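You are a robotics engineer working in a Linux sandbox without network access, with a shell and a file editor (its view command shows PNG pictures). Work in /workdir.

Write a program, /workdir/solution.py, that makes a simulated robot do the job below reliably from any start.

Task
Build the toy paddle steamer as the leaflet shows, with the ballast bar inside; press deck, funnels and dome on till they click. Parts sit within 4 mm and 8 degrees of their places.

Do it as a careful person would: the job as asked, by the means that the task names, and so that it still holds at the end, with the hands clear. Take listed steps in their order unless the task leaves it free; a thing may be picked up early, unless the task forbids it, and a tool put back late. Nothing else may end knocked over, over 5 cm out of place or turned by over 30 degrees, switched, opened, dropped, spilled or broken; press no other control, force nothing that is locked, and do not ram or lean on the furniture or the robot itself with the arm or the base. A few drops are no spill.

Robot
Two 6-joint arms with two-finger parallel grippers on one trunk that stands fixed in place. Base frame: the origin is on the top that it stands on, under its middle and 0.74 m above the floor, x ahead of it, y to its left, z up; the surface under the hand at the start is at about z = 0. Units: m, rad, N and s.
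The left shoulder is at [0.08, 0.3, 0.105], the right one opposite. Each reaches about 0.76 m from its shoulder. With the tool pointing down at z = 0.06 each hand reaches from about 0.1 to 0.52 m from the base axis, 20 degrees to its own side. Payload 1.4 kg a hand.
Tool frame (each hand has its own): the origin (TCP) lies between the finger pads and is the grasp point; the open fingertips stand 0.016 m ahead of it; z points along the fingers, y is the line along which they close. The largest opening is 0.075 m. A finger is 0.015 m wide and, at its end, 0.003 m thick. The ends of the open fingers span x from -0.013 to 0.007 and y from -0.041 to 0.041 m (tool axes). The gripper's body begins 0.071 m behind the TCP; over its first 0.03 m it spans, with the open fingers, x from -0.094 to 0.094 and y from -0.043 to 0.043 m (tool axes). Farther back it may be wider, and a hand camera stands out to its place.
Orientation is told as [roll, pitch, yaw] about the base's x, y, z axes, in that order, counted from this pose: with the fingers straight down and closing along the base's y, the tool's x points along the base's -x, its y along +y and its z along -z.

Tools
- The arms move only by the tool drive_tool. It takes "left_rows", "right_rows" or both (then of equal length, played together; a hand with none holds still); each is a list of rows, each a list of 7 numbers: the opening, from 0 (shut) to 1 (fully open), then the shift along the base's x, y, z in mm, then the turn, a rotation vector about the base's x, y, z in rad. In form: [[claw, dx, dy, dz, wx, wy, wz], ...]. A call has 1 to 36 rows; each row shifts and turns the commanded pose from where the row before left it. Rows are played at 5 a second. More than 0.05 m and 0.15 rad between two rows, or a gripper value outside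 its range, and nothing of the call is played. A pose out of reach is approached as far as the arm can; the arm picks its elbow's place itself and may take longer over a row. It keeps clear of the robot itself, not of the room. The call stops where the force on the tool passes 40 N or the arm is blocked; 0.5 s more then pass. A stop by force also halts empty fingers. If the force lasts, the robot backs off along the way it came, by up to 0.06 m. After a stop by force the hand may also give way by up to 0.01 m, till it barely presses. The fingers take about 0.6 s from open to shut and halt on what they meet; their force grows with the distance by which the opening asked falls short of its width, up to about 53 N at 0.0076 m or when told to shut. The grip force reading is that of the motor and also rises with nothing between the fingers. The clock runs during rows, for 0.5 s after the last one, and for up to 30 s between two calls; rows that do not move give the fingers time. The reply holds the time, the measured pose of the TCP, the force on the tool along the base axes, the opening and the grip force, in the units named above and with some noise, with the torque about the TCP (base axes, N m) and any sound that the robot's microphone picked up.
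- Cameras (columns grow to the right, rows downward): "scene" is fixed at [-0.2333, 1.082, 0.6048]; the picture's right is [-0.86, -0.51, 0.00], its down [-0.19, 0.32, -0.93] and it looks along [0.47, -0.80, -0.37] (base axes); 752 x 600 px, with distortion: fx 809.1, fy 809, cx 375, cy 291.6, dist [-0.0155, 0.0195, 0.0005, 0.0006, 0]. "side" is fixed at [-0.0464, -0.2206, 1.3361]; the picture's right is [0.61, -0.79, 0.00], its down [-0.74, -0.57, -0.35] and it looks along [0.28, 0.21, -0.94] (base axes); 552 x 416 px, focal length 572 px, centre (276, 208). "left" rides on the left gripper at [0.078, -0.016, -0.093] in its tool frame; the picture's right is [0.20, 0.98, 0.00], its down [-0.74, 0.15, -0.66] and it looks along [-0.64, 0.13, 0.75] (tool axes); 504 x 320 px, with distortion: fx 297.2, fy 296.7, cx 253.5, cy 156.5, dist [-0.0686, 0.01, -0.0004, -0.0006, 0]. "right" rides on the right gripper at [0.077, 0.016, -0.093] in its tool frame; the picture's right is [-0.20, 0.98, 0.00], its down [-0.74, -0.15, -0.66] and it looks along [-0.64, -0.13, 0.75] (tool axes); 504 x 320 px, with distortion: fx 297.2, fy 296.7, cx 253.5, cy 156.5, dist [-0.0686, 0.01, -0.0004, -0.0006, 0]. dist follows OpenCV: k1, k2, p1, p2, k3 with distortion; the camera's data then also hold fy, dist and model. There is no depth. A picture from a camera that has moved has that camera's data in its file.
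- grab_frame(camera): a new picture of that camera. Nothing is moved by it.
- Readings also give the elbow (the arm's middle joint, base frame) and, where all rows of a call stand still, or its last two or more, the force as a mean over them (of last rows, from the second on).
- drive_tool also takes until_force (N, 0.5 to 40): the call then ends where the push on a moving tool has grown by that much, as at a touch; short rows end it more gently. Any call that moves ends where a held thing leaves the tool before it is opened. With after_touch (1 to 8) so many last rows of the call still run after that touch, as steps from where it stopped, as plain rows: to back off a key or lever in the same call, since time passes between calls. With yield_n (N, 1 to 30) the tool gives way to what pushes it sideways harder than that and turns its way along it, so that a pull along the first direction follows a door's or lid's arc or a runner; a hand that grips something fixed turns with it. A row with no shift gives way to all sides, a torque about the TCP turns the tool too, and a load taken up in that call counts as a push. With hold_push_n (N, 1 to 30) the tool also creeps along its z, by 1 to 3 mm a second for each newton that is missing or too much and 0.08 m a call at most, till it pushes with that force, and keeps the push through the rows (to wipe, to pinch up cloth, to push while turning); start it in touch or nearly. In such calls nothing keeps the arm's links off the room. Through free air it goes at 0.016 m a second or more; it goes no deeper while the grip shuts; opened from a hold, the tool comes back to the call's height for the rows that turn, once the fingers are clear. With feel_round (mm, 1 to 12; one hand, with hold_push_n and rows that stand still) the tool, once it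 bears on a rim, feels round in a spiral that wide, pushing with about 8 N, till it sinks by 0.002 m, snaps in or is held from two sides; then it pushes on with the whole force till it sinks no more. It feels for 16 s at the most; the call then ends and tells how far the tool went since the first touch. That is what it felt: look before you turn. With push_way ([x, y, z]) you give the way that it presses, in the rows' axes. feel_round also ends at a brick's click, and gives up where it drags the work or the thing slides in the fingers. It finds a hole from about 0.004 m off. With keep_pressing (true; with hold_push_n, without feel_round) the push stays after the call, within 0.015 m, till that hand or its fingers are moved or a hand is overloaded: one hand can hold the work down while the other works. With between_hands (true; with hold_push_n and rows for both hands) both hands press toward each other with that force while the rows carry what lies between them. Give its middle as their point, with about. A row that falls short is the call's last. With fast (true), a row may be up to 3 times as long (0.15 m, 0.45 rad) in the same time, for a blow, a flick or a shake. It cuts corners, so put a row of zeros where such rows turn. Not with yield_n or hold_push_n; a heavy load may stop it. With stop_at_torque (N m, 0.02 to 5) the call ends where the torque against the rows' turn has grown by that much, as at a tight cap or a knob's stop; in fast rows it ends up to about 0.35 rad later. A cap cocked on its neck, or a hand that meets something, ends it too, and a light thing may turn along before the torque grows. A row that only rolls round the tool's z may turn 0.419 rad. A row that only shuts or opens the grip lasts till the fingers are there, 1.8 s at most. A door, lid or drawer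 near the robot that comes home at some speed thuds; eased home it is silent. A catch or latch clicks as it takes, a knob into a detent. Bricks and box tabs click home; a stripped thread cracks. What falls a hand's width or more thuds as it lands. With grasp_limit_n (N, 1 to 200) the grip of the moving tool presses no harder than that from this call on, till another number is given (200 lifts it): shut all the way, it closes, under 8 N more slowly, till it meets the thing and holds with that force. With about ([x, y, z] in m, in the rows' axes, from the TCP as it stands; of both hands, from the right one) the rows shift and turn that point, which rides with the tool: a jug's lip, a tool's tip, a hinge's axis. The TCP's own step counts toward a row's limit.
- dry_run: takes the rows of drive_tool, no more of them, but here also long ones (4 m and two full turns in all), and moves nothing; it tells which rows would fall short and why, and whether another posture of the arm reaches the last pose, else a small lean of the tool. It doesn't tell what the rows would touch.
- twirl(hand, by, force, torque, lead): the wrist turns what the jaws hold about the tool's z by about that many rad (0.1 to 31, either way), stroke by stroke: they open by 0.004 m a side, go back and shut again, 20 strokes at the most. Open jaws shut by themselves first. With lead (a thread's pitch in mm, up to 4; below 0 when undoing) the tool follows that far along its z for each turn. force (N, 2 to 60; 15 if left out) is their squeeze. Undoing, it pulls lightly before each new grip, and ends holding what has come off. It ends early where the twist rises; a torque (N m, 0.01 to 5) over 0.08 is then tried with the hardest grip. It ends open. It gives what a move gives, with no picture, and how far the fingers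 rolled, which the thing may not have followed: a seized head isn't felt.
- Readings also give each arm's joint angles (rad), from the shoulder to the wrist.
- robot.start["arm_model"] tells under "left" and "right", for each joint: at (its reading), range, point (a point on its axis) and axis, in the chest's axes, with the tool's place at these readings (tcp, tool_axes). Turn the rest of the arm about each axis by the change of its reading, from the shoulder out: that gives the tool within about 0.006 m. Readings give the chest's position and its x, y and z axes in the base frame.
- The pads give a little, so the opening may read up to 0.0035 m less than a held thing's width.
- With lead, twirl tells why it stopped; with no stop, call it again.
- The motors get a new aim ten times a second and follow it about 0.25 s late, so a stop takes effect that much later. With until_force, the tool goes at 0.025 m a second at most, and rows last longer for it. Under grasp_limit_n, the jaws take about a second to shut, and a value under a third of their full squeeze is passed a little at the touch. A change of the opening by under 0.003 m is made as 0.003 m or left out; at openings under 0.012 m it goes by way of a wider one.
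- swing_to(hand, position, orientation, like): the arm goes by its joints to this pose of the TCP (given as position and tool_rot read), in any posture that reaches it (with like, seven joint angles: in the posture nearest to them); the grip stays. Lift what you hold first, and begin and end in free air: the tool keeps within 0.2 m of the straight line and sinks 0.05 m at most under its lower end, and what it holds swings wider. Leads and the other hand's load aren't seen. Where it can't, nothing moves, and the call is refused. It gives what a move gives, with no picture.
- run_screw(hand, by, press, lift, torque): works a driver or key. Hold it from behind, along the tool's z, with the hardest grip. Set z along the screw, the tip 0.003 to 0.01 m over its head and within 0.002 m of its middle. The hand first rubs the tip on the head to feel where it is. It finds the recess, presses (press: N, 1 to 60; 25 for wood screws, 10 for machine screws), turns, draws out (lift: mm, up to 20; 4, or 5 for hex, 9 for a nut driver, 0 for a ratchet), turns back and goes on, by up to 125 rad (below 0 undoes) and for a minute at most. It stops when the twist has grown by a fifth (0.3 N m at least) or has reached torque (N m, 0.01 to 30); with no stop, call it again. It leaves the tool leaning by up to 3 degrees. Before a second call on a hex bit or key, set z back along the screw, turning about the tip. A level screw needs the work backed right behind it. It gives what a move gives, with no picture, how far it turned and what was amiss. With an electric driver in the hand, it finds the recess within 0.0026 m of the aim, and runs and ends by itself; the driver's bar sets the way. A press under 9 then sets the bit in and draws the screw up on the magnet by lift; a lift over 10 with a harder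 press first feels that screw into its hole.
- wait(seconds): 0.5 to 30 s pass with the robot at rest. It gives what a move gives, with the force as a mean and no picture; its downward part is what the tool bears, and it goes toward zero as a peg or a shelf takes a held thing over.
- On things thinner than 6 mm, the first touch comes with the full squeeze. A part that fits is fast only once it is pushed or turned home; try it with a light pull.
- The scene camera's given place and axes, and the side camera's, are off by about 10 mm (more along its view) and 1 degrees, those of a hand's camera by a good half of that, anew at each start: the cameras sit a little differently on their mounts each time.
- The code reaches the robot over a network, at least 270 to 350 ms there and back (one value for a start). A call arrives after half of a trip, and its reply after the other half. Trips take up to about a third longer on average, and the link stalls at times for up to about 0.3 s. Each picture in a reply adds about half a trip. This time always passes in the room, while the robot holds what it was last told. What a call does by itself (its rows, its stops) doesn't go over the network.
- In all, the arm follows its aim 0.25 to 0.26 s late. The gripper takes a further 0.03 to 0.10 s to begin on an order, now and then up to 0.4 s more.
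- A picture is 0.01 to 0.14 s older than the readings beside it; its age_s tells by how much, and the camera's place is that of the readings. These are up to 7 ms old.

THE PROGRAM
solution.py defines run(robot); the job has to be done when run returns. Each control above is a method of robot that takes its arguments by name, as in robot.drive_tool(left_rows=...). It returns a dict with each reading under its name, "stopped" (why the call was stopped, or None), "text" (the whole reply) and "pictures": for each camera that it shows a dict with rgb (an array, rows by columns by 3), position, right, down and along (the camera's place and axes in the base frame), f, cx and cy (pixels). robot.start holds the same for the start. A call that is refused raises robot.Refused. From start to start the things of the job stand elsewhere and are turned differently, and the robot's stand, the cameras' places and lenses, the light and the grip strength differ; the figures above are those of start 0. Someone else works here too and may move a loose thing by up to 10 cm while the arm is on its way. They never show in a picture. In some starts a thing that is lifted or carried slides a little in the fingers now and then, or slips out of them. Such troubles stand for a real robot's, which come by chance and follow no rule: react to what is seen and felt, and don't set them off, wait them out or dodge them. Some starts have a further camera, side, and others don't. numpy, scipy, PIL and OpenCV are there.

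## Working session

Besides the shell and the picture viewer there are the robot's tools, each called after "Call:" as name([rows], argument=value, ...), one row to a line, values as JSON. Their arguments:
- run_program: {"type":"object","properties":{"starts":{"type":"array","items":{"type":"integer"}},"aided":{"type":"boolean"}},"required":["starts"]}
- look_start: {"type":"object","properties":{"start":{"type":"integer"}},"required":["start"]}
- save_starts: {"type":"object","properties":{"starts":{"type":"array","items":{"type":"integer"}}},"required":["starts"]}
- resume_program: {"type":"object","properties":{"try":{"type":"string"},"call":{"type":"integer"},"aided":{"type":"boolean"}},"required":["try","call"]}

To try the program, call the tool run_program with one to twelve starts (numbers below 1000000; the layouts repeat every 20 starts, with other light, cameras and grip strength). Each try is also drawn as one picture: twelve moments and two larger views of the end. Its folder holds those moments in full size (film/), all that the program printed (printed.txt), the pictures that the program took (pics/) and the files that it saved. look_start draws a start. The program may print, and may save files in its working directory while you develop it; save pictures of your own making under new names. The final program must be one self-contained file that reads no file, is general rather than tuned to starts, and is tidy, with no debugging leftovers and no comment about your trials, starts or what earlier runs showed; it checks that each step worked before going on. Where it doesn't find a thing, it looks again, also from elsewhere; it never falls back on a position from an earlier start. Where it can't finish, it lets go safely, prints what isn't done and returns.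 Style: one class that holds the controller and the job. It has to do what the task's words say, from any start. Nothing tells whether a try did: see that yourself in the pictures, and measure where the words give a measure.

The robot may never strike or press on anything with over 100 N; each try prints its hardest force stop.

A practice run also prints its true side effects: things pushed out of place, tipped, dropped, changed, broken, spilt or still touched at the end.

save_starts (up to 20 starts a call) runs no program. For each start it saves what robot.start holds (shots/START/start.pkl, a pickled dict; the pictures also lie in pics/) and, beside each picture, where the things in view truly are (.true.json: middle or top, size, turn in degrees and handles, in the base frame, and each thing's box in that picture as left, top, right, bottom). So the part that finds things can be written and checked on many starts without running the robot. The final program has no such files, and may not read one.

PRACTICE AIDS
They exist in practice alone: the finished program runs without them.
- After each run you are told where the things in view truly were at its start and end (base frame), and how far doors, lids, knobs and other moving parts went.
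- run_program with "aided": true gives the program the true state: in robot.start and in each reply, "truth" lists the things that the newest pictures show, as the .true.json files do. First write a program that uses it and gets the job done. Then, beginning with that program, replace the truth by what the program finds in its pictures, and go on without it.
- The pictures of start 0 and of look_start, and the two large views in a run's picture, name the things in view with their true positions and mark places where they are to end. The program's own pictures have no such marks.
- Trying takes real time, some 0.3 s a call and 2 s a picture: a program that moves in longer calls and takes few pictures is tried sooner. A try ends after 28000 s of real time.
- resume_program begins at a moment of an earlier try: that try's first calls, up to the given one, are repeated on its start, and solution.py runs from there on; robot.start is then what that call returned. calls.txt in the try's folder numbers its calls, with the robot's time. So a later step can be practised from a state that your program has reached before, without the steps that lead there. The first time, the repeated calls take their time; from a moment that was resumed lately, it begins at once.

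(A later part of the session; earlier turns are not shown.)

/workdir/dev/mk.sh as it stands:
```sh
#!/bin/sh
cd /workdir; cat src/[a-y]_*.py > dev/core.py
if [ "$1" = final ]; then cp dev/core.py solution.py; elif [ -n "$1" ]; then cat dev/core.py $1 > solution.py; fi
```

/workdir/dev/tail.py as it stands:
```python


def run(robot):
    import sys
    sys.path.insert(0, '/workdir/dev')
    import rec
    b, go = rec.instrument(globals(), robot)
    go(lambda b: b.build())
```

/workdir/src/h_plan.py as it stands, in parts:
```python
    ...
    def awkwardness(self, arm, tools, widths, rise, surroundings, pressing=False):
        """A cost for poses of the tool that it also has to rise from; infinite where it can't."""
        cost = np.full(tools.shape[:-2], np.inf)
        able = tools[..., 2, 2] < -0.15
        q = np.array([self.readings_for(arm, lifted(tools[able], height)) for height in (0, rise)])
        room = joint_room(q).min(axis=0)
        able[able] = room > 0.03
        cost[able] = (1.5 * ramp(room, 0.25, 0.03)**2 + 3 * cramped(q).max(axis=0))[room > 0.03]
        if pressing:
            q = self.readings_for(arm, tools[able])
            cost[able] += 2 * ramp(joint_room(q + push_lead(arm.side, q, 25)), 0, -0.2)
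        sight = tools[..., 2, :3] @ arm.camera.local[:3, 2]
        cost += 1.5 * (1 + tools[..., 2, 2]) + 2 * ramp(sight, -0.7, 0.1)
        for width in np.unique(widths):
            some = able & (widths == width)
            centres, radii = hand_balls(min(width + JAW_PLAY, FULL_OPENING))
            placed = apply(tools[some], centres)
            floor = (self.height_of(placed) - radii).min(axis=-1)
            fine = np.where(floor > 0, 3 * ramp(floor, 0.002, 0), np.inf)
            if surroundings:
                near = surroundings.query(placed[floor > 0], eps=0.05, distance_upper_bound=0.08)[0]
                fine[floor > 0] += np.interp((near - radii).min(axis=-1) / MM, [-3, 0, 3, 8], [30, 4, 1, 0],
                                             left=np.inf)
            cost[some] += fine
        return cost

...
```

```bash
cd /workdir; cat src/a_geo.py src/c_kit.py
```

```text
"""Builds the toy paddle steamer with two arms and their hand cameras.

Every part is known by a small solid model.  The models are matched to the pictures of the
hand cameras, and one Kalman filter holds both the poses of the parts and the errors of the
arms' readings.  For each part a planner picks the hand and the grasp, with a stop on the work
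board if the part has to be turned over or round.  The part is lined up over its place by sight,
lowered into it, pressed if it has to click, and looked at again before the next one is taken.
"""
import re
from contextlib import suppress
from functools import lru_cache
from itertools import product
from types import SimpleNamespace as Record

import cv2
import numpy as np
from scipy.linalg import block_diag
from scipy.spatial import ConvexHull, cKDTree
from scipy.spatial.transform import Rotation

X, Y, Z = 0, 1, 2
MM = 0.001
HALF, QUARTER = np.pi, np.pi / 2
DOWN = np.array([0, 0, -1.0])


# ---------------------------------------------------------------------------------------------
# Rigid motions: 4 x 4 matrices, singly or in stacks
# ---------------------------------------------------------------------------------------------

def norm(v):
    return np.linalg.norm(v, axis=-1)


def unit(v):
    return v / (norm(v)[..., None] + 1e-12)


def ramp(value, low, high):
    return np.clip((value - low) / (high - low), 0, 1)


def turn(axis, angle):
    angle = np.asarray(angle, float)
    pose = np.zeros(angle.shape + (4, 4)) + np.eye(4)
    i, j = (axis + 1) % 3, (axis + 2) % 3
    pose[..., i, i] = pose[..., j, j] = np.cos(angle)
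    pose[..., j, i] = np.sin(angle)
    pose[..., i, j] = -np.sin(angle)
    return pose


def shift(offset):
    offset = np.asarray(offset, float)
    pose = np.zeros(offset.shape[:-1] + (4, 4)) + np.eye(4)
    pose[..., :3, 3] = offset
    return pose


def lifted(pose, height):
    return shift(np.multiply.outer(height, [0, 0, 1])) @ pose


def inverse(pose):
    return np.linalg.inv(pose)


def apply(pose, points):
    return points @ np.swapaxes(pose[..., :3, :3], -1, -2) + pose[..., None, :3, 3]


def point_of(pose, point):
    return pose[..., :3, :3] @ point + pose[..., :3, 3]


def motion(vector):
    """The pose for a shift and a rotation vector, given as six numbers."""
    vector = np.array(vector, float)
    pose = shift(vector[..., :3])
    pose[..., :3, :3] = Rotation.from_rotvec(vector[..., 3:]).as_matrix()
    return pose


def vector_of(pose):
    """The six numbers of a pose; undoes motion."""
    turned = Rotation.from_matrix(pose[..., :3, :3]).as_rotvec()
    return np.concatenate([pose[..., :3, 3], turned], axis=-1)


def swing(start, end):
    """The smallest rotation that takes one direction to another."""
    axis = np.cross(start, end)
    angle = np.arctan2(norm(axis), np.dot(start, end))
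    if norm(axis) < 1e-9:
        axis = np.cross(start, np.eye(3)[np.argmin(np.abs(start))])
    return motion(np.r_[0, 0, 0, unit(axis) * angle])


def spread(frame, deviations):
    """The covariance of a pose whose six deviations are given in a frame fixed to it."""
    axes = frame[:3, :3]
    carry = np.block([[axes, np.cross(frame[:3, 3], axes.T).T], [np.zeros((3, 3)), axes]])
    return carry @ np.diag(np.square(deviations)) @ carry.T


# ---------------------------------------------------------------------------------------------
# The arms
# ---------------------------------------------------------------------------------------------

SIDES = {"left": 1, "right": -1}
JOINT_LOW = np.array([-2.583, -1.535, 0.035, -1.535, 0.035, -2.059])
JOINT_HIGH = np.array([3.019, 2.059, 3.054, 1.535, 3.106, 2.059])
STIFFNESS = np.array([80, 80, 80, 10, 10, 10.0])              # N m / rad
FRICTION = np.array([7.5, 1, 16.5, 13.3, 11.6, 13]) * 0.001   # rad by which a joint trails its command
DRAG = np.array([0, 4.6, 0.3, 0.3, 0.6, 0])                   # friction from the arm's weight, as N on the tool
SAG = np.array([0, 0.85, 0.55, 0.1, 0.1, 0])                  # weight that is not made up for, as N on the tool
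PULSE_GAIN = np.array([1.6, 0.9, 0.9, 1.75, 1.75, 1.75])      # a short pull for each rad that it is to turn
SHOULDER, WIGGLE = np.eye(6)[1], 0.025 * np.eye(6)[5]
JOINT_SETS = [3, 4, 5], [1, 3, 4, 5], [0, 1, 3, 4, 5], [0, 1, 2, 3, 4, 5]     # the deftest first
PARKED = np.array([-0.6, -0.2, 1.5, 1.35, 1.57, 0.0])
LOOKOUTS = np.array([[-0.13, -0.13, 1.63, 1.48, 2.2, -1.85], [0.92, -0.34, 1.89, 1.43, 2.42, -1.81],
                     [0.14, -0.42, 1.94, 1.15, 0.84, 1.73], [-0.39, -0.37, 1.84, 1.3, 0.93, 1.95],
                     [-0.66, -0.09, 1.57, 1.39, 0.93, 1.77]])
FULL_OPENING = 0.075
FINGERS_DOWN = turn(Y, HALF)
PAD = np.array([-0.5, 0, 7.5]) * MM                       # the middle of the pads in the tool frame
TIP = np.array([-0.5, 0, 14.3]) * MM


def forward(side, q):
    """The pose of the tool for joint angles."""
    q = np.moveaxis(q, -1, 0)
    return (shift([0.06, 0.3 * side, 0.105]) @ turn(Z, -side * q[0]) @ shift([0.02, 0, 0])
            @ turn(Y, q[1]) @ shift([0, 0, 0.264]) @ turn(Y, q[2]) @ shift([-0.06, 0, 0.245])
            @ turn(Y, q[3]) @ shift([0, 0, 0.0748]) @ turn(X, -side * (q[4] - QUARTER))
            @ turn(Z, -side * q[5]) @ shift([0.044, 0, 0.1655]))


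def backward(side, tool):
    """The joint angles for a pose of the tool; the elbow is left straight where it is too far."""
    wrist = point_of(tool, [-0.044, 0, -0.1655]) - [0.06, 0.3 * side, 0.105]
    heading = np.arctan2(wrist[..., 1], wrist[..., 0])
    hand = turn(Z, -heading) @ tool
    pitch = np.arctan2(hand[..., 0, 2], hand[..., 2, 2]) % (2 * np.pi)
    lean = -np.arcsin(np.clip(hand[..., 1, 2], -1, 1))
    roll = np.arctan2(hand[..., 1, 0], hand[..., 1, 1])
    out = norm(wrist[..., :2]) - 0.02 - 0.0748 * np.sin(pitch)
    up = wrist[..., 2] - 0.0748 * np.cos(pitch)
    upper, fore = 0.264, np.hypot(0.245, 0.06)
    bend = np.arccos(np.clip((out**2 + up**2 - upper**2 - fore**2) / (2 * upper * fore), -1, 1))
    shoulder = np.arctan2(out, up) - np.arctan2(fore * np.sin(bend), upper + fore * np.cos(bend))
    elbow = bend + np.arctan2(0.06, 0.245)
    return np.stack([-side * heading, shoulder, elbow, pitch - shoulder - elbow,
                     QUARTER - side * lean, -side * roll], axis=-1)


def joint_room(q):
    """How far the tightest joint is from the end of the range that is put to use."""
    low = np.maximum(JOINT_LOW, [-1.7, -1.0, 0.45, -1.0, 0.5, -9])
    high = np.minimum(JOINT_HIGH, [1.65, 1.7, 2.9, 9, 2.64, 9])
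    return np.minimum(q - low, high - q).min(axis=-1)


def cramped(q):
    """From 0 to 1: how likely the arm is to meet the robot's own body, reaching across it or folded up."""
    return np.maximum(ramp(q[..., 0], 1.2, 1.65), ramp(q[..., 2], 2.2, 2.7))


def tool_jacobian(side, q):
    """How the tool centre point moves with each joint (3 x 6)."""
    places = forward(side, q[..., None, :] + 1e-5 * np.eye(7, 6, -1))[..., :3, 3]
    return np.swapaxes(places[..., 1:, :] - places[..., :1, :], -1, -2) / 1e-5


def push_lead(side, q, force):
    """How far the joints are to be commanded ahead for the tool to push down with that force."""
    return -force * tool_jacobian(side, q)[..., 2, :] / STIFFNESS


def friction(side, q):
    return FRICTION + np.abs(push_lead(side, q, DRAG))


def posture(side, tool):
    """Joint angles for a pose; where the wrist cannot turn so far, the position comes first."""
    q = backward(side, tool)
    for _ in range(6):
        q = q.clip(JOINT_LOW + 0.025, JOINT_HIGH - 0.025)
        miss = tool[:3, 3] - forward(side, q)[:3, 3]
        if norm(miss) < 0.00005:
            break
        slopes = tool_jacobian(side, q)[:, :3]
        q[:3] += np.linalg.solve(slopes.T @ slopes + 0.0005 * np.eye(3), slopes.T @ miss)
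    return q.clip(JOINT_LOW, JOINT_HIGH)


def dipped(side, q, depth):
    """The posture in which the shoulder alone has lowered the tool by that much."""
    return q + SHOULDER * depth / -tool_jacobian(side, q)[2, 1]


def misses(side, q, goal, points, tolerance):
    """How far points that ride with the tool are from their goal, and in a last row how much it leans.

    All is in units of the tolerance, with heights taken along the way on which the shoulder lowers
    the tool.  A lean counts like the miss that it makes over 20 mm.
    """
    tool, target = forward(side, q), forward(side, goal)
    way = (apply(forward(side, dipped(side, goal, MM)) - target, points)).mean(axis=0)
    miss = apply(tool - target, points)
    miss[..., :2] -= miss[..., 2:].mean(axis=-2, keepdims=True) * way[:2] / way[2]
    lean = 0.02 * (tool - target)[..., None, :3, :3] @ target[2, :3]
    return np.concatenate([miss, lean], axis=-2) / tolerance


def steps_between(poses):
    """The shifts and turns, in the base axes, that lead from each pose to the next."""
    steps = vector_of(poses[1:] @ inverse(poses[:-1]))
    steps[:, :3] = np.diff(poses[:, :3, 3], axis=0)
    return steps


def rows_for(side, path, claw):
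    """The rows of a call that lead the commanded pose along a path of joint angles."""
    poses = forward(side, np.array(path))
    poses[:, :3, 3] = poses[:, :3, 3].round(4)      # the robot counts in tenths of a millimetre
    return [[float(claw), *(step[:3] / MM).tolist(), *step[3:].tolist()] for step in steps_between(poses)]


def straight(start, end, stride):
    """Poses along a straight line, at most `stride` apart and closer together near its end."""
    whole = steps_between(np.array([start, end]))[0]
    length = max(norm(whole[:3]), 0.2 * norm(whole[3:]), 1e-6)
    left = [0.0]
    while left[-1] < length:
        left.append(left[-1] + min(stride, 0.0015 + left[-1]))
    poses = motion(np.outer(1 - np.array(left[-2::-1]) / left[-1], whole))
    return shift(start[:3, 3]) @ poses @ shift(-start[:3, 3]) @ start


def read_tool(reply, hand):
    pose = shift(reply[hand + "_position"])
    pose[:3, :3] = Rotation.from_euler("xyz", reply[hand + "_tool_rot"]).as_matrix()
    return pose @ FINGERS_DOWN


def read_joints(reply, hand):
    """The joint angles; they and the tool's turn are told coarsely, its position finely."""
    side, tool = SIDES[hand], read_tool(reply, hand)
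    q = 0.3 * backward(side, tool) + 0.7 * np.delete(reply[hand + "_joint angles"], 2)
    return q + np.linalg.pinv(tool_jacobian(side, q)) @ (tool - forward(side, q))[:3, 3]


def read_camera(picture):
    pose = shift(picture["position"])
    axes = np.c_[picture["right"], picture["down"], picture["along"]]
    pose[:3, :3] = Rotation.from_matrix(axes).as_matrix()
    return pose


@lru_cache(maxsize=64)
def hand_balls(opening):
    """Balls that cover the hand, in the tool frame: centres and radii, with a safety margin."""
    balls = []
    for z, thickness, margin, count in [(12.2, 2.7, 0, 4), (8.5, 3.4, 0, 4), (4, 4.2, 0, 5),
                                        (-2, 5.3, 0, 5), (-9, 6.6, 0.5, 5), (-18, 9.4, 1, 5),
                                        (-30, 14.4, 1.5, 5), (-45, 20.6, 2, 4), (-62, 27, 2, 4)]:
        radius = thickness / 2
        rear = -6.8 - 0.89 * (13.5 - z)
        for x in np.linspace(rear + radius, 5.9 - radius, count):
            y = opening / 2 / MM + radius + margin
            balls += [(x, side * y, z, radius + margin) for side in (1, -1)]
    balls += [(x, y, -88, 24) for x in (-76, -44, -12) for y in (-25, 0, 25)]
    balls += [(-44, 0, -125, 42), (-44, 0, -195, 65), (78, 0, -100, 36), (35, 0, -115, 20)]
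    balls = np.array(balls) * MM
    return balls[:, :3], balls[:, 3]


# ---------------------------------------------------------------------------------------------
# The kit: what each part looks like, how it may lie, where it is gripped and where it belongs
# ---------------------------------------------------------------------------------------------

UPRIGHT, UPSIDE_DOWN = np.eye(4), turn(X, HALF)
ON_SIDE, ON_OTHER_SIDE = turn(X, QUARTER), turn(X, -QUARTER)
ROUND = turn(Z, np.arange(24) * np.pi / 12)
ROUND_EITHER_WAY = np.vstack([ROUND, ROUND @ UPSIDE_DOWN])
BOARD_TOP = 0.009
BOARD_HALF = np.array([0.15, 0.36])


def grip(centre, width, closing=UPRIGHT, short=0.0, cost=0.0, seats=True):
    """The jaws close along the y axis of `closing`, with the pads `short` mm before `centre`.

    `seats` is false for a grip that only serves to move the part to a better spot.
    """
    return Record(frame=shift(np.multiply(centre, MM)) @ closing, width=width * MM,
                  short=short * MM, cost=cost, seats=seats)


def item(name, shape, rests=(UPRIGHT,), usual=1, twins=(UPRIGHT,), tips_from=(), grips=(), carrier=None,
         seat=(0, 0, 0), mouths=(0,), play=1.3, slant=None, weight=0.1, covers=None, pressed_at=None,
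         stand=None, bare=None):
    """One thing of the job.

    rests: the ways it can lie, of which the first `usual` are looked for first
    twins: the turns that leave it looking the same
    tips_from: slanted ways to put it down, from which it tips upright by itself
    carrier, seat: the part that takes it, and its place there
    mouths: the heights above its seat at which it has to find its way into a fit
    play: how far off to the side it may be there
    slant: for a part that goes into a pocket corner first, its slopes along x and y on the way in
    weight: in N
    covers: the part that it shuts in
    pressed_at: for a part that has to click, where one of two fingertips can press it down
    stand: the holder in which it is handed out
    bare: its shape once it is out of a holder that hides some of it
    """
    return Record(name=name, shape=shape, rests=np.array(rests), usual=usual, twins=np.array(twins),
                  tips_from=tips_from, grips=grips, carrier=carrier, seat=shift(np.multiply(seat, MM)),
                  mouths=np.multiply(mouths, MM), play=play * MM, slant=slant, weight=weight,
                  covers=covers, stand=stand, in_stand=bool(stand), bare=bare or shape,
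                  clicks=pressed_at is not None, pressed_at=np.multiply(pressed_at or 0, MM),
                  members=[name], grasps=None, failed_grasps=[], clicked=False, presses=0, tries=0)


def grasps_of(part):
    """All the ways to hold a part: poses of the tool in its frame, with widths and costs."""
    own = cKDTree(part.shape.points)
    ways = (turn(Y, np.arange(36) * HALF / 18)[:, None] @ turn(Z, [0, HALF])).reshape(-1, 4, 4)
    found = []
    for hold in part.grips:
        centres, radii = hand_balls(hold.width + 0.002)
        for short, cost in [(0, 0), (0.0025, 0.15), (0.005, 0.8)]:
            tools = hold.frame @ ways @ shift(-PAD - [0, 0, hold.short + short])
            free = (own.query(apply(tools, centres))[0] > radii).all(axis=1)
            found += [(tool, hold.width, hold.cost + cost, hold.seats) for tool in tools[free]]
    tools, widths, costs, seats = map(np.array, zip(*found))
    return Record(tools=tools, widths=widths, costs=costs, seats=seats)


def foot_of(part, pose):
    """The corners of a part that are lowest in that pose."""
    heights = apply(pose, part.shape.corners)[:, 2]
    return part.shape.corners[heights < heights.min() + MM]


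def backed_off(part, tool):
    """A grasp drawn back along the fingers till their tips are well clear of the part."""
    return tool @ shift([0, 0, apply(inverse(tool), part.shape.corners)[:, 2].min() - TIP[2] - 0.015])


def leaflet_steps():
    """The loose parts in the order in which the leaflet puts them on."""
    along_x, along_z = turn(Z, QUARTER), ON_SIDE
    any_face = [UPRIGHT, UPSIDE_DOWN, ON_SIDE, ON_OTHER_SIDE]

    ballast = item(
        "ballast bar", solid((STEEL, box(29.1, 9.1, 7.95))), [UPRIGHT, ON_SIDE], 2,
        twins=[UPRIGHT] + [turn(axis, HALF) for axis in (X, Y, Z)], tips_from=[turn(X, 0.44)],
        grips=[grip((0, 0, 0), 20, short=1), grip((0, 0, 0), 60, along_x, cost=0.5, seats=False),
               grip((0, 0, 0), 16, along_z, seats=False)]
        + [grip((x, 0, 0), width, closing, short=1, cost=2, seats=False)
           for x in (-13, 13) for width, closing in [(20, UPRIGHT), (16, along_z)]],
        carrier="hull", seat=(0, 0, 13.8), mouths=[7.5], slant=(0.07, 0.2), weight=1.5)

    wheel = item(
        "paddle wheel",
        solid((YELLOW, rod(24, 23, 26)), (YELLOW, rod(24, -26, -23)), (YELLOW, rod(4, -39.7, 39.7)),
              (BULK, rod(21, -23, 23))),
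        [ON_SIDE, turn(X, 0.6)], twins=ROUND_EITHER_WAY,
        grips=[grip((0, 0, 0), 52, along_z, short=17), grip((0, 0, 24), 48, cost=1)],
        carrier="hull", seat=(-124.1, 0, 33.5), mouths=[33, 13.2], play=1.5,
        stand=solid(*[(WOOD, box(15, (side * 28.5, side * 37), (0, 31))) for side in (1, -1)]))
    wheel.seat = wheel.seat @ ON_SIDE

    deck = item(
        "deck",
        solid((WOOD, box(86, 29, (0, 11))), (BLACK, peg(5.7, 11, 31.7, -69.2)),
              (WHITE, peg(3.9, 11, 61.2, -34)), (WHITE, peg(3.9, 11, 61.2, 6)),
              (WHITE, peg(3.9, 11, 24.1, 74.2))), any_face,
        grips=[grip((6, 0, 40), 7.8, closing) for closing in ROUND[:12:2]]
        + [grip((0, 0, 5.5), 58, short=2.5, cost=1)],
        carrier="hull", seat=(0, 0, 29), mouths=[9], slant=(0.035, 0.13), weight=0.5,
        covers="ballast bar", pressed_at=(6, 15, 11))

    lifebuoy = item(
        "lifebuoy", ring_solid(ORANGE, 11.6, 5.1), twins=ROUND_EITHER_WAY,
        grips=[grip((0, 0, 0), 33.4, short=0.7)], carrier="deck", seat=(-69.2, 0, 16.1), mouths=[19])

    barrel = item(
        "barrel",
        solid((GREEN, lathe([(9.4, 0), (10.35, 4.4), (10.35, 21.6), (9.4, 26)])),
              (BLACK, rod(10.55, 4.9, 6.9)), (BLACK, rod(10.55, 19.1, 21.1)),
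              (HOLE, rod(4.4, -0.05, 5))), [UPRIGHT, ON_SIDE, UPSIDE_DOWN], 2, ROUND,
        grips=[grip((0, 0, 14), 20.4), grip((0, 0, 20), 20.4, cost=0.3)],
        carrier="deck", seat=(74.2, 0, 11), mouths=[12.5])

    cabin = item(
        "cabin",
        solid((WHITE, box(52, 23, (0, 27.8))), *[(HOLE, rod(4.3, -0.05, 27.85, x)) for x in (-39, 1)],
              *[(BLACK, box((x - 6.4, x + 6.4), 23.2, (7.8, 19.6))) for x in range(-38, 39, 19)]),
        [UPRIGHT, ON_SIDE, ON_OTHER_SIDE],
        grips=[grip((0, 0, 14), 46), grip((0, 0, 14), 28, along_z)]
        + [grip((x, 0, 14), 46, cost=0.7) for x in (-25, 25)]
        + [grip((x, 0, 14), 46, cost=2, seats=False) for x in (-40, 40)],
        carrier="deck", seat=(5, 0, 11), mouths=[49.5])

    roof = item(
        "roof",
        solid((BLUE, box(55, 26, (0, 9))), *[(HOLE, rod(4.25, -0.05, 9.05, x)) for x in (-39, 1)],
              (BLUE, np.vstack([box((29.1, 42.9), 6.9, (9, 19.3)), box((30.6, 41.4), 5.4, (20.8,))]))),
        any_face[:2],
        grips=[grip((0, 0, 4.5), 52)] + [grip((x, 0, 4.5), 52, cost=0.7) for x in (-25, 25)],
        carrier="deck", seat=(5, 0, 39), mouths=[21.5], covers="cabin",
        stand=solid((WOOD, box(48, 18, (0, 9.5)))))

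    funnel = solid((BLACK, rod(10.9, 0, 43.8)), (YELLOW, rod(11.05, 26.8, 36)),
                   (HOLE, rod(4.2, -0.05, 5)), (HOLE, rod(6.9, 38, 43.85)))
    funnels = [item(name, funnel, [ON_SIDE, UPRIGHT, UPSIDE_DOWN], 1, ROUND,
                    grips=[grip((0, 0, 24), 22), grip((0, 0, 33), 22, cost=0.2)],
                    carrier="deck", seat=(x, 0, 48), mouths=[12.5], covers="roof",
                    pressed_at=(0, 7.5, 43.8))
               for name, x in [("rear funnel", -34), ("front funnel", 6)]]

    wheelhouse = item(
        "wheelhouse",
        solid((WHITE, box(15.9, 15.9, (0, 29.8))), (WHITE, peg(3.9, 29.8, 37.8)),
              (BLACK, box(11, 16.1, (17.3, 26.1))), (BLACK, box(16.1, 11, (17.3, 26.1))),
              (HOLE, box(7.5, 7.5, (-0.05, 5)))), [UPRIGHT, ON_SIDE, UPSIDE_DOWN], twins=ROUND[::6],
        grips=[grip((0, 0, 16), 32)], carrier="roof", seat=(36, 0, 9), mouths=[11.5])

    dome = item(
        "dome",
        solid((RED, lathe([(18.9, 0), (18.9, 8.2), (13.5, 13), (7, 16.1), (1, 18.3)])),
              (HOLE, rod(4.3, -0.05, 5))), any_face[:2], twins=ROUND,
        grips=[grip((0, 0, 5), 38, short=0.8)],
        carrier="wheelhouse", seat=(0, 0, 30), mouths=[7.5], pressed_at=(0, 7, 16))

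    pole = [(BLUE, rod(3.7, 0, 52.6)), (BLUE, rod(7.7, 52.6, 65.6)),
            (YELLOW, lathe([(6, 65.6), (6, 75.1), (3, 79.8)]))]
    mast = item(
        "mast", solid(*pole, (BULK, rod(4.2, -0.3, 15.4))), [UPRIGHT, turn(X, QUARTER - 0.075)], twins=ROUND,
        grips=[grip((0, 0, 59), 15.4)], carrier="hull", seat=(118, 0, 37.7), mouths=[18], play=0.5,
        stand=solid((WOOD, rod(10, 0, 15.4))), bare=solid(*pole))

    return [ballast, wheel, deck, lifebuoy, barrel, cabin, roof, *funnels, wheelhouse, dome, mast]
```

```bash
cd /workdir; sed -n 68,112p src/i_job.py; cat dev/rec.py; cat dev/pl.py
```

```text
        tools = self.pose_of(carrier) @ places @ inverse(arm.hold)
        widths = np.full(len(tools), round(arm.opening, 3))
        low, high = (0, part.mouths[0]) if carrier else (0.002, 0.002)
        costs = self.awkwardness(arm, lifted(tools, low), widths, high, surroundings, carrier and part.clicks)
        if np.isinf(costs.min()):
            raise RuntimeError(f"the {part.name} cannot be put down the way it is held")
        above = lifted(tools[costs.argmin()], high + np.arange(0.016, 0.07, 0.004))
        room = np.minimum(self.clearance(arm, above, surroundings), 0.008)
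        self.travel(arm, self.posture_for(arm, above[room.argmax()]))
        arm.carried_as = arm.hold
        return places[costs.argmin()]

    def tool_for(self, arm, place):
        """Where the tool has to be for its load to be at a place on its carrier."""
        return self.pose_of(arm.load.carrier) @ place @ self.relative(arm.load, arm)

    def watch(self, arm):
        """Looks at the load and the boat; gives how much more of the boat's outline is found than missed."""
        part = arm.load
        self.look(arm)
        if part.seen is False or gap(part, arm.hold, arm.carried_as) > max(0.006, 0.15 * part.shape.radius):
            raise RuntimeError(f"the {part.name} has shifted in the fingers")
        return sum(thing.fit.length * (1 if thing.seen else -1)
                   for thing in self.things if self.aboard(thing) and thing.seen is not None)

    def sight_boat(self, arm):
        """Makes sure of where the boat is; a load that hides it is held out to either side."""
        if self.watch(arm) > WELL_SEEN:
            return
        back, tool, found = arm.q, self.pose_of(arm), 0
        for side in (0.06, -0.06):
            self.travel(arm, self.posture_for(arm, lifted(tool, HOVER) @ shift([0, side, 0])))
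            found += self.watch(arm)
        if found < WELL_SEEN:
            raise RuntimeError("the boat is not where it was")
        self.travel(arm, back)

    def hover(self, arm, place):
        """Lines the load up by sight just above a place on its carrier.

        Only the shoulder is left to move for the last millimetres, which keeps the aim.
        """
        tolerance = np.array([0.1 * MM + 0.35 * arm.load.play] * 2 + [HOVER / 2])
        self.sight_boat(arm)
        for leniency in (1.2, 1.3, 1.5, 1.8, 2.2):
"""dev only: logging + snapshots"""
import pickle,time,traceback,numpy as np,functools,os
np.set_printoptions(precision=1,suppress=True,linewidth=200)
class Rob:
    def __init__(s,r,log): s.r=r;s.start=r.start;s.Refused=r.Refused;s.n=0;s.log=log;s.truth={};s.calls=[];s.t=0;s.upd(r.start)
    def upd(s,r):
        f=[t for t in r.get('truth') or [] if t['name']=='toy funnel']
        for t in r.get('truth') or []: s.truth[t['name']]=[t]
        if f:s.truth['toy funnel']=f
    def __getattr__(s,name):
        def call(**kw):
            s.n+=1;r=getattr(s.r,name)(**kw);s.upd(r);s.t=r.get('t',s.t);s.last=r
            s.calls.append((s.n,name,kw,{k:v for k,v in r.items() if k not in('pictures','text')}))
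            if name=='dry_run':
                if 'every row' not in r['text']:s.log('   dry',s.n,r['text'][:90])
            elif name!='grab_frame':
                s.st=r
                ex=[l for l in r['text'].split('\n') if not l.startswith(('left','right','chest','t:','truth'))]
                if ex or r.get('stopped'):s.log('   !!',s.n,r.get('stopped'),ex)
            return r
        return call
def snap(b):
    nm=lambda f:None if f is None else getattr(f,'name',None) or f.hand
    return dict(state=b.state.copy(),cov=b.covariance.astype(np.float64),things={t.name:dict(parent=nm(t.parent),**{k:v for k,v in vars(t).items() if k in('local','seen','clicked','presses','tries','failed_grasps')},nostand=not t.in_stand) for t in b.things},
      arms=[{k:(nm(v) if k=='load' else np.copy(v) if isinstance(v,np.ndarray) else v) for k,v in vars(a).items() if k not in('camera','fingers','parent')} for a in b.arms],
      fixtures=[([(p.paint,p.corners*1000) for p in s.pieces],T) for s,T in b.fixtures],leaflet=getattr(b,'leaflet',None))
def restore(b,S,G):
    by={t.name:t for t in b.things};by.update({a.hand:a for a in b.arms});by[None]=None
    b.state=S['state'].copy();b.covariance=S['cov'].astype(float)
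    for t in b.things:
        d=dict(S['things'][t.name]);d['parent']=by[d['parent']]
        if d.pop('nostand'):t.in_stand=False;t.shape=t.bare
        vars(t).update(d)
    for a,d in zip(b.arms,S['arms']):vars(a).update({k:np.copy(v) if isinstance(v,np.ndarray) else v for k,v in d.items()});a.load=by[d['load']];a.friction=G['friction'](a.side,a.q)
    if len(b.fixtures)!=len(S['fixtures']):b.fixtures=[(G['solid'](*p),T) for p,T in S['fixtures']]
    b.leaflet=S['leaflet']
    if hasattr(b,'undone') and b.undone():b.at_work=b.undone()[0]
    if b.board.local is not None and not getattr(b,"_f",0):b.fence_off();b._f=1
TN={'hull':'toy hull','deck':'toy deck','cabin':'toy cabin','roof':'cabin roof','wheelhouse':'toy wheelhouse','rear funnel':'toy funnel','front funnel':'toy funnel','dome':'wheelhouse dome','barrel':'toy barrel','lifebuoy':'toy lifebuoy','mast':'toy mast'}
def instrument(G,robot):
    f=open('log.txt','w');t0=time.time()
    def log(*a): print(*a,file=f,flush=True)
    import ctypes;libc=ctypes.CDLL('libc.so.6');libc.mallopt(-3,1<<20)
    held=[]
    def gate(take):
        import fcntl,select
        if not take:
            for x in held:x.close()
            held.clear();libc.malloc_trim(0)
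        while take and not held:
            for k in range(7):
                x=open('/tmp/gate%d'%k,'a')
                try:fcntl.flock(x,fcntl.LOCK_EX|fcntl.LOCK_NB);held.append(x);break
                except OSError:x.close()
            else:select.select([],[],[],3)
    R=Rob(robot,log);B=G['SteamerBuilder'];depth=[0];os.makedirs('snap',exist_ok=True)
    pickle.dump({k:({h:v[h] for h in('left','right') if h in v} if k=='pictures' else v) for k,v in robot.start.items()},open('snap/start.pkl','wb'))
    inv,vec,norm=G['inverse'],G['vector_of'],G['norm']
    def nm(x):
        if isinstance(x,(int,float)):return '%.4g'%x
        return getattr(x,'name',None) or getattr(x,'hand',None) or ''
    def tru(b,t):
        c=b.centre_of(t);L=R.truth.get(TN.get(t.name,t.name))
        if not L:return ''
        x=min(L,key=lambda x:norm(c-x['centre']));return 'truth %s y%d t%d est-true %s'%(np.array(x['centre'])*1000,x['yaw'],x['tilt'],(c-x['centre'])*1000)
    def where(b,t):
        if t.local is None:return 'unknown'
        T=b.pose_of(t);return '%s y%.0f t%.0f %s'%(b.centre_of(t)*1000,np.degrees(np.arctan2(T[1,0],T[0,0])),np.degrees(np.arccos(np.clip(T[2,2],-1,1))),tru(b,t))
    def miss(b,arm,tool): return G['steps_between'](np.array([tool,b.pose_of(arm)]))[0]*1000
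    def force(arm): return 'F%s w%.1f'%(np.array(R.st[arm.hand+'_force']),R.st[arm.hand+'_width']*1000)
    def after_look(b,r,arm,*a,**k):
        o=' '.join('%s%s:%.2f/%.0f/%d'%('' if t.seen else '!',t.name.split()[-1][:6],t.fit.share,t.fit.surprise,t.fit.length) for t in b.things if t.seen is not None)
        if arm.load:
            T=b.relative(arm,arm.load);c=arm.load.shape.centre
            o+=' | inhand %s %s'%((G['point_of'](T,c)-G['point_of'](b._hold,c))*1000,vec(T@inv(b._hold))[3:]*1000)
            if arm.load.carrier.local is not None:o+=' off %s %.0f'%(b.off_seat(arm.load)[0]*1000,b.off_seat(arm.load)[1]*1000)
        return o
    def after_plan(b,r,part,*a,**k):
        T=b.pose_of(part)@r.tool
        return '%s cost %.2f w%.0f tilt %.0f stop %s'%(r.arm.hand,r.cost,r.width*1000,np.degrees(np.arccos(-T[2,2])),None if r.stop is None else (r.stop[:3,3]*1000,round(r.stop[2,2],1)))
    AFTER=dict(look=after_look,plan=after_plan,
      examine=lambda b,r,part,*a,**k:'%s %s'%(r,where(b,part)),
      recognise=lambda b,r,*a,**k:' '.join('%.2f:%.0f%s@%d,%d'%(x.share,x.evidence,'' if x.deviations is G['LYING_FLAT'] else 't',*x.pose[:2,3]*1000) for x in r[:4]),
      line_up=lambda b,r,arm,q,*a,**k:'miss %s'%miss(b,arm,b.tool_at(arm,q)),
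      sink=lambda b,r,arm,level=0:'%s left %.1f %s'%(r,(b.pose_of(arm)[2,3]-level)*1000,force(arm)),
      foot_error=lambda b,r,part,place:'%s turn %s %s'%(r*1000,vec(b.relative(part.carrier,part)@inv(place))[3:]*1000,tru(b,part)),
      shuffle=lambda b,r,arm,way,*a:'way %s off %s %s'%(way,b.off_seat(arm.load)[0]*1000,force(arm)),
      find_boat=lambda b,r,*a:'%s %s'%(r,where(b,b.hull)),
      glide=lambda b,r,arm,*T,**k:'miss %s %s'%(miss(b,arm,T[-1]),force(arm)),
      set_opening=lambda b,r,arm,*a,**k:force(arm)+' g%.0f'%R.st[arm.hand+'_grasp_force'],
      travel=lambda b,r,arm,q,*a,**k:'dq %s'%((arm.q-q)*1000).round(),
      inspect=lambda b,r,part,*a,**k:'%s off %s %.0f %s'%(r,b.off_seat(part)[0]*1000,b.off_seat(part)[1]*1000,where(b,part)) if part.local is not None else 'gone',
      drive=lambda b,r,arm,*a,**k:'%s %s'%(b.pose_of(arm)[:3,3]*1000,force(arm)))
    stack=[]
    def wrap(name):
        fn=getattr(B,name)
        @functools.wraps(fn)
        def w(b,*a,**k):
            head=' '.join([name]+[nm(x) for x in a if nm(x)]);c0=time.process_time()
            quiet=name=='drive' and stack[-1:] not in(['press'],['shuffle']) or name=='travel' or name=='glide' and stack[-1:]==['line_up']
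            if name not in AFTER:log(' '*len(stack)+'>',head,'#%d t=%.0f'%(R.n,R.t))
            if name in('mount','plan','pick_up','carry','press','let_go','recover'):pickle.dump(snap(b),open('snap/%s_%d.pkl'%(name,R.n),'wb'))
            if name=='look':S=snap(b);b._hold=getattr(a[0],'hold',None);S['skip']=nm(k.get('skip',a[1] if len(a)>1 else None))
            stack.append(name);n0=R.n
            if name in('survey','plan','mount'):gate(name=='survey')
            try:r=fn(b,*a,**k)
            except Exception as e:
                if not getattr(e,'told',0):log(' '*len(stack)+'EXC',head,repr(e));e.told=1
                raise
            finally:stack.pop()
            if name=='look':
                S['hand']=a[0].hand;S['pic']=R.last['pictures'][a[0].hand];S['truth']=R.last.get('truth');pickle.dump(S,open('snap/look_%d.pkl'%R.n,'wb'))
            if name in AFTER and not quiet:log(' '*len(stack)+head,'#%d%s'%(R.n,'x%d'%(R.n-n0) if R.n-n0>1 else ''),AFTER[name](b,r,*a,**k),*['[%.0fs]'%(time.process_time()-c0)]*(time.process_time()-c0>2))
            return r
        setattr(B,name,w)
    for n in list(AFTER)+['mount','locate','pick_up','carry','press','let_go','survey','get_bearings','recover','fall_in_step','press_home','set_down','enter','edge_in','check_boat','put_aside','clear_off','find_parts']:
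        if hasattr(B,n):wrap(n)
    b=B(R)
    def go(fn):
        try:fn(b)
        except Exception: log(''.join(l+'\n' for l in traceback.format_exc().split('\n') if 'solution.py' in l or 'Error' in l));print(traceback.format_exc()[-150:])
        finally:
            pickle.dump(R.calls,open('calls.pkl','wb'));print('calls',R.n,'real',round(time.time()-t0),'cpu',round(time.process_time()),'sim',R.t,'MB',__import__('resource').getrusage(0).ru_maxrss//1024)
    return b,go
def resumed(G,robot,run,name):
    now=robot.start;D=f'/workdir/runs/{run}/snap/'
    class P:
        start=pickle.load(open(D+'start.pkl','rb'))
        def __getattr__(s,n):return getattr(robot,n)
    b,go=instrument(G,P());restore(b,pickle.load(open(D+name+'.pkl','rb')),G);b.robot.upd(now);b.robot.st=now if 'left_width' in now else P.start
    b.robot.n=int(name.split('_')[-1]);b.by={t.name.split()[0]:t for t in b.things}
    for p in b.parts:
        if any(a.load is p for a in b.arms):p.grasps=G['grasps_of'](p)
    return b,go
def which(robot):
    import glob
    o=[]
    for f in sorted(glob.glob('/workdir/runs/*/calls.pkl'),reverse=True)[:50]:
        C={c[0]:c[3] for c in pickle.load(open(f,'rb'))}
        for s in glob.glob(f.replace('calls.pkl','snap/*_*.pkl')):
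            n=int(s[:-4].split('_')[-1]);c=C.get(n)
            if 'look_' in s or not c or 't' not in c:continue
            o.append((abs(c['t']-robot.start['t'])+sum(300*np.abs(np.subtract(c[k],robot.start[k])).sum() for k in('left_position','right_position') if k in c and k in robot.start),f.split('/')[3],os.path.basename(s)[:-4]))
    return min(o)[1:]
"""plan from snapshots with a fake dry_run: pl.py run plan_N part ..."""
from lk import *
np.set_printoptions(precision=2,suppress=True,linewidth=170)
import re
for run in sys.argv[1:]:
    seen=set()
    for m in re.finditer(r'(?:plan ([a-z ]+) #(\d+) (\w+ cost [\d.]+ w\d+ tilt \d+)|examine ([a-z ]+) #(\d+)x\d+ True[^\n]*\n *EXC plan)',open(f'../runs/{run}/log.txt').read()):
        name,n=m[1] or m[4],m[2] or m[5]
        if name in seen:continue
        seen.add(name);b=state(run,'plan_'+n);p=b.by[name.split()[0]];b.reaches=lambda arm,tools:True;t=time.time()
        try:r=b.plan(p);T=b.pose_of(p)@r.tool;new='%s cost %.2f w%.0f tilt %.0f'%(r.arm.hand,r.cost,r.width*1000,np.degrees(np.arccos(-T[2,2])))
        except RuntimeError as e:print(run,name,e);continue
        if new!=m[3]:print(run[-2:],name,m[3],'->',new,r.stop is not None,b.readings_for(r.arm,T),'%.1fs'%(time.time()-t))
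```

```bash
cd /workdir; sed -i 's/+ 3 \* cramped(q).max(axis=0))/+ 1.2 * cramped(q).max(axis=0))/' src/h_plan.py; grep -n cramped src/*.py; sh dev/mk.sh dev/tail.py; cd dev; export OMP_NUM_THREADS=1; timeout 500 python pl.py 021_start41 021_start42 021_start44 2>&1 | tail -20; free -m; df -h /workdir | tail -1
```

```text
src/a_geo.py:164:def cramped(q):
src/f_find.py:165:                    + 100 * np.maximum(0.05 - joint_room(q), 0) + 10 * cramped(q)
src/h_plan.py:12:        cost[able] = (1.5 * ramp(room, 0.25, 0.03)**2 + 1.2 * cramped(q).max(axis=0))[room > 0.03]
41 paddle wheel left cost 0.89 w52 tilt 0 -> left cost 1.17 w52 tilt 15 False [-0.63 -0.15  2.29  1.19  1.33  0.92] 0.6s
41 lifebuoy left cost 9.45 w33 tilt 38 -> left cost 2.52 w33 tilt 9 False [1.29 0.95 0.85 1.21 1.52 1.8 ] 0.5s
41 cabin left cost 0.22 w46 tilt 1 -> left cost 0.56 w46 tilt 1 False [-1.   -0.14  2.34  0.98  1.56  1.06] 0.1s
41 front funnel left cost 5.59 w22 tilt 18 -> left cost 6.44 w22 tilt 0 True [ 0.47  0.61  1.42  1.15  1.54 -1.51] 1.8s
41 wheelhouse right cost 1.25 w32 tilt 20 -> right cost 1.40 w32 tilt 20 False [ 0.36 -0.07  2.26  0.83  1.25 -1.13] 0.1s
42 ballast bar left cost 0.72 w20 tilt 4 -> left cost 0.95 w20 tilt 4 False [ 1.11 -0.1   2.3   0.91  1.61 -0.48] 0.2s
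42 paddle wheel left cost 0.90 w52 tilt 0 -> left cost 0.99 w52 tilt 15 False [ 0.8  -0.09  2.22  1.17  1.72 -0.75] 0.6s
42 rear funnel right cost 6.84 w22 tilt 15 -> right cost 6.85 w22 tilt 15 True [0.51 0.8  1.11 1.2  1.33 0.44] 2.1s
42 front funnel right cost 3.46 w22 tilt 18 -> right cost 4.36 w22 tilt 18 False [0.36 0.36 1.85 1.11 1.28 0.26] 1.8s
42 wheelhouse right cost 5.39 w32 tilt 30 -> right cost 1.45 w32 tilt 10 False [ 0.36 -0.47  2.52  1.05  1.43 -0.91] 0.1s
42 dome right cost 2.04 w38 tilt 20 -> right cost 2.23 w38 tilt 20 False [-0.17  0.27  2.05  1.19  1.38  0.62] 0.2s
44 ballast bar left cost 0.71 w20 tilt 2 -> left cost 1.16 w20 tilt 2 False [ 0.89 -0.21  2.39  0.96  1.6  -0.92] 0.2s
44 paddle wheel left cost 0.89 w52 tilt 0 -> left cost 1.25 w52 tilt 15 False [ 0.64 -0.23  2.33  1.17  1.78 -0.92] 0.6s
44 lifebuoy right cost 5.38 w33 tilt 20 -> right cost 3.54 w33 tilt 20 False [-0.23  0.1   2.29  1.12  1.54 -0.03] 0.5s
44 barrel right cost 0.80 w20 tilt 9 -> right cost 0.81 w20 tilt 21 False [ 0.79  0.01  2.34  1.17  1.6  -0.31] 0.5s
44 cabin left cost 0.12 w46 tilt 0 -> left cost 0.18 w46 tilt 0 False [-0.53 -0.03  2.22  0.92  1.6   0.95] 0.1s
               total        used        free      shared  buff/cache   available
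Mem:            3984         371        3529          13         316        3613
Swap:              0           0           0
/dev/vda        252G  5.8G   76G   8% /
```

```bash
cd /workdir; sed -i 's/ramp(q\[..., 2\], 2.2, 2.7))/ramp(q[..., 2], 2.35, 2.7))/' src/a_geo.py; grep -n "2.35" src/a_geo.py; sh dev/mk.sh dev/tail.py
```

```text
166:    return np.maximum(ramp(q[..., 0], 1.2, 1.65), ramp(q[..., 2], 2.35, 2.7))
```

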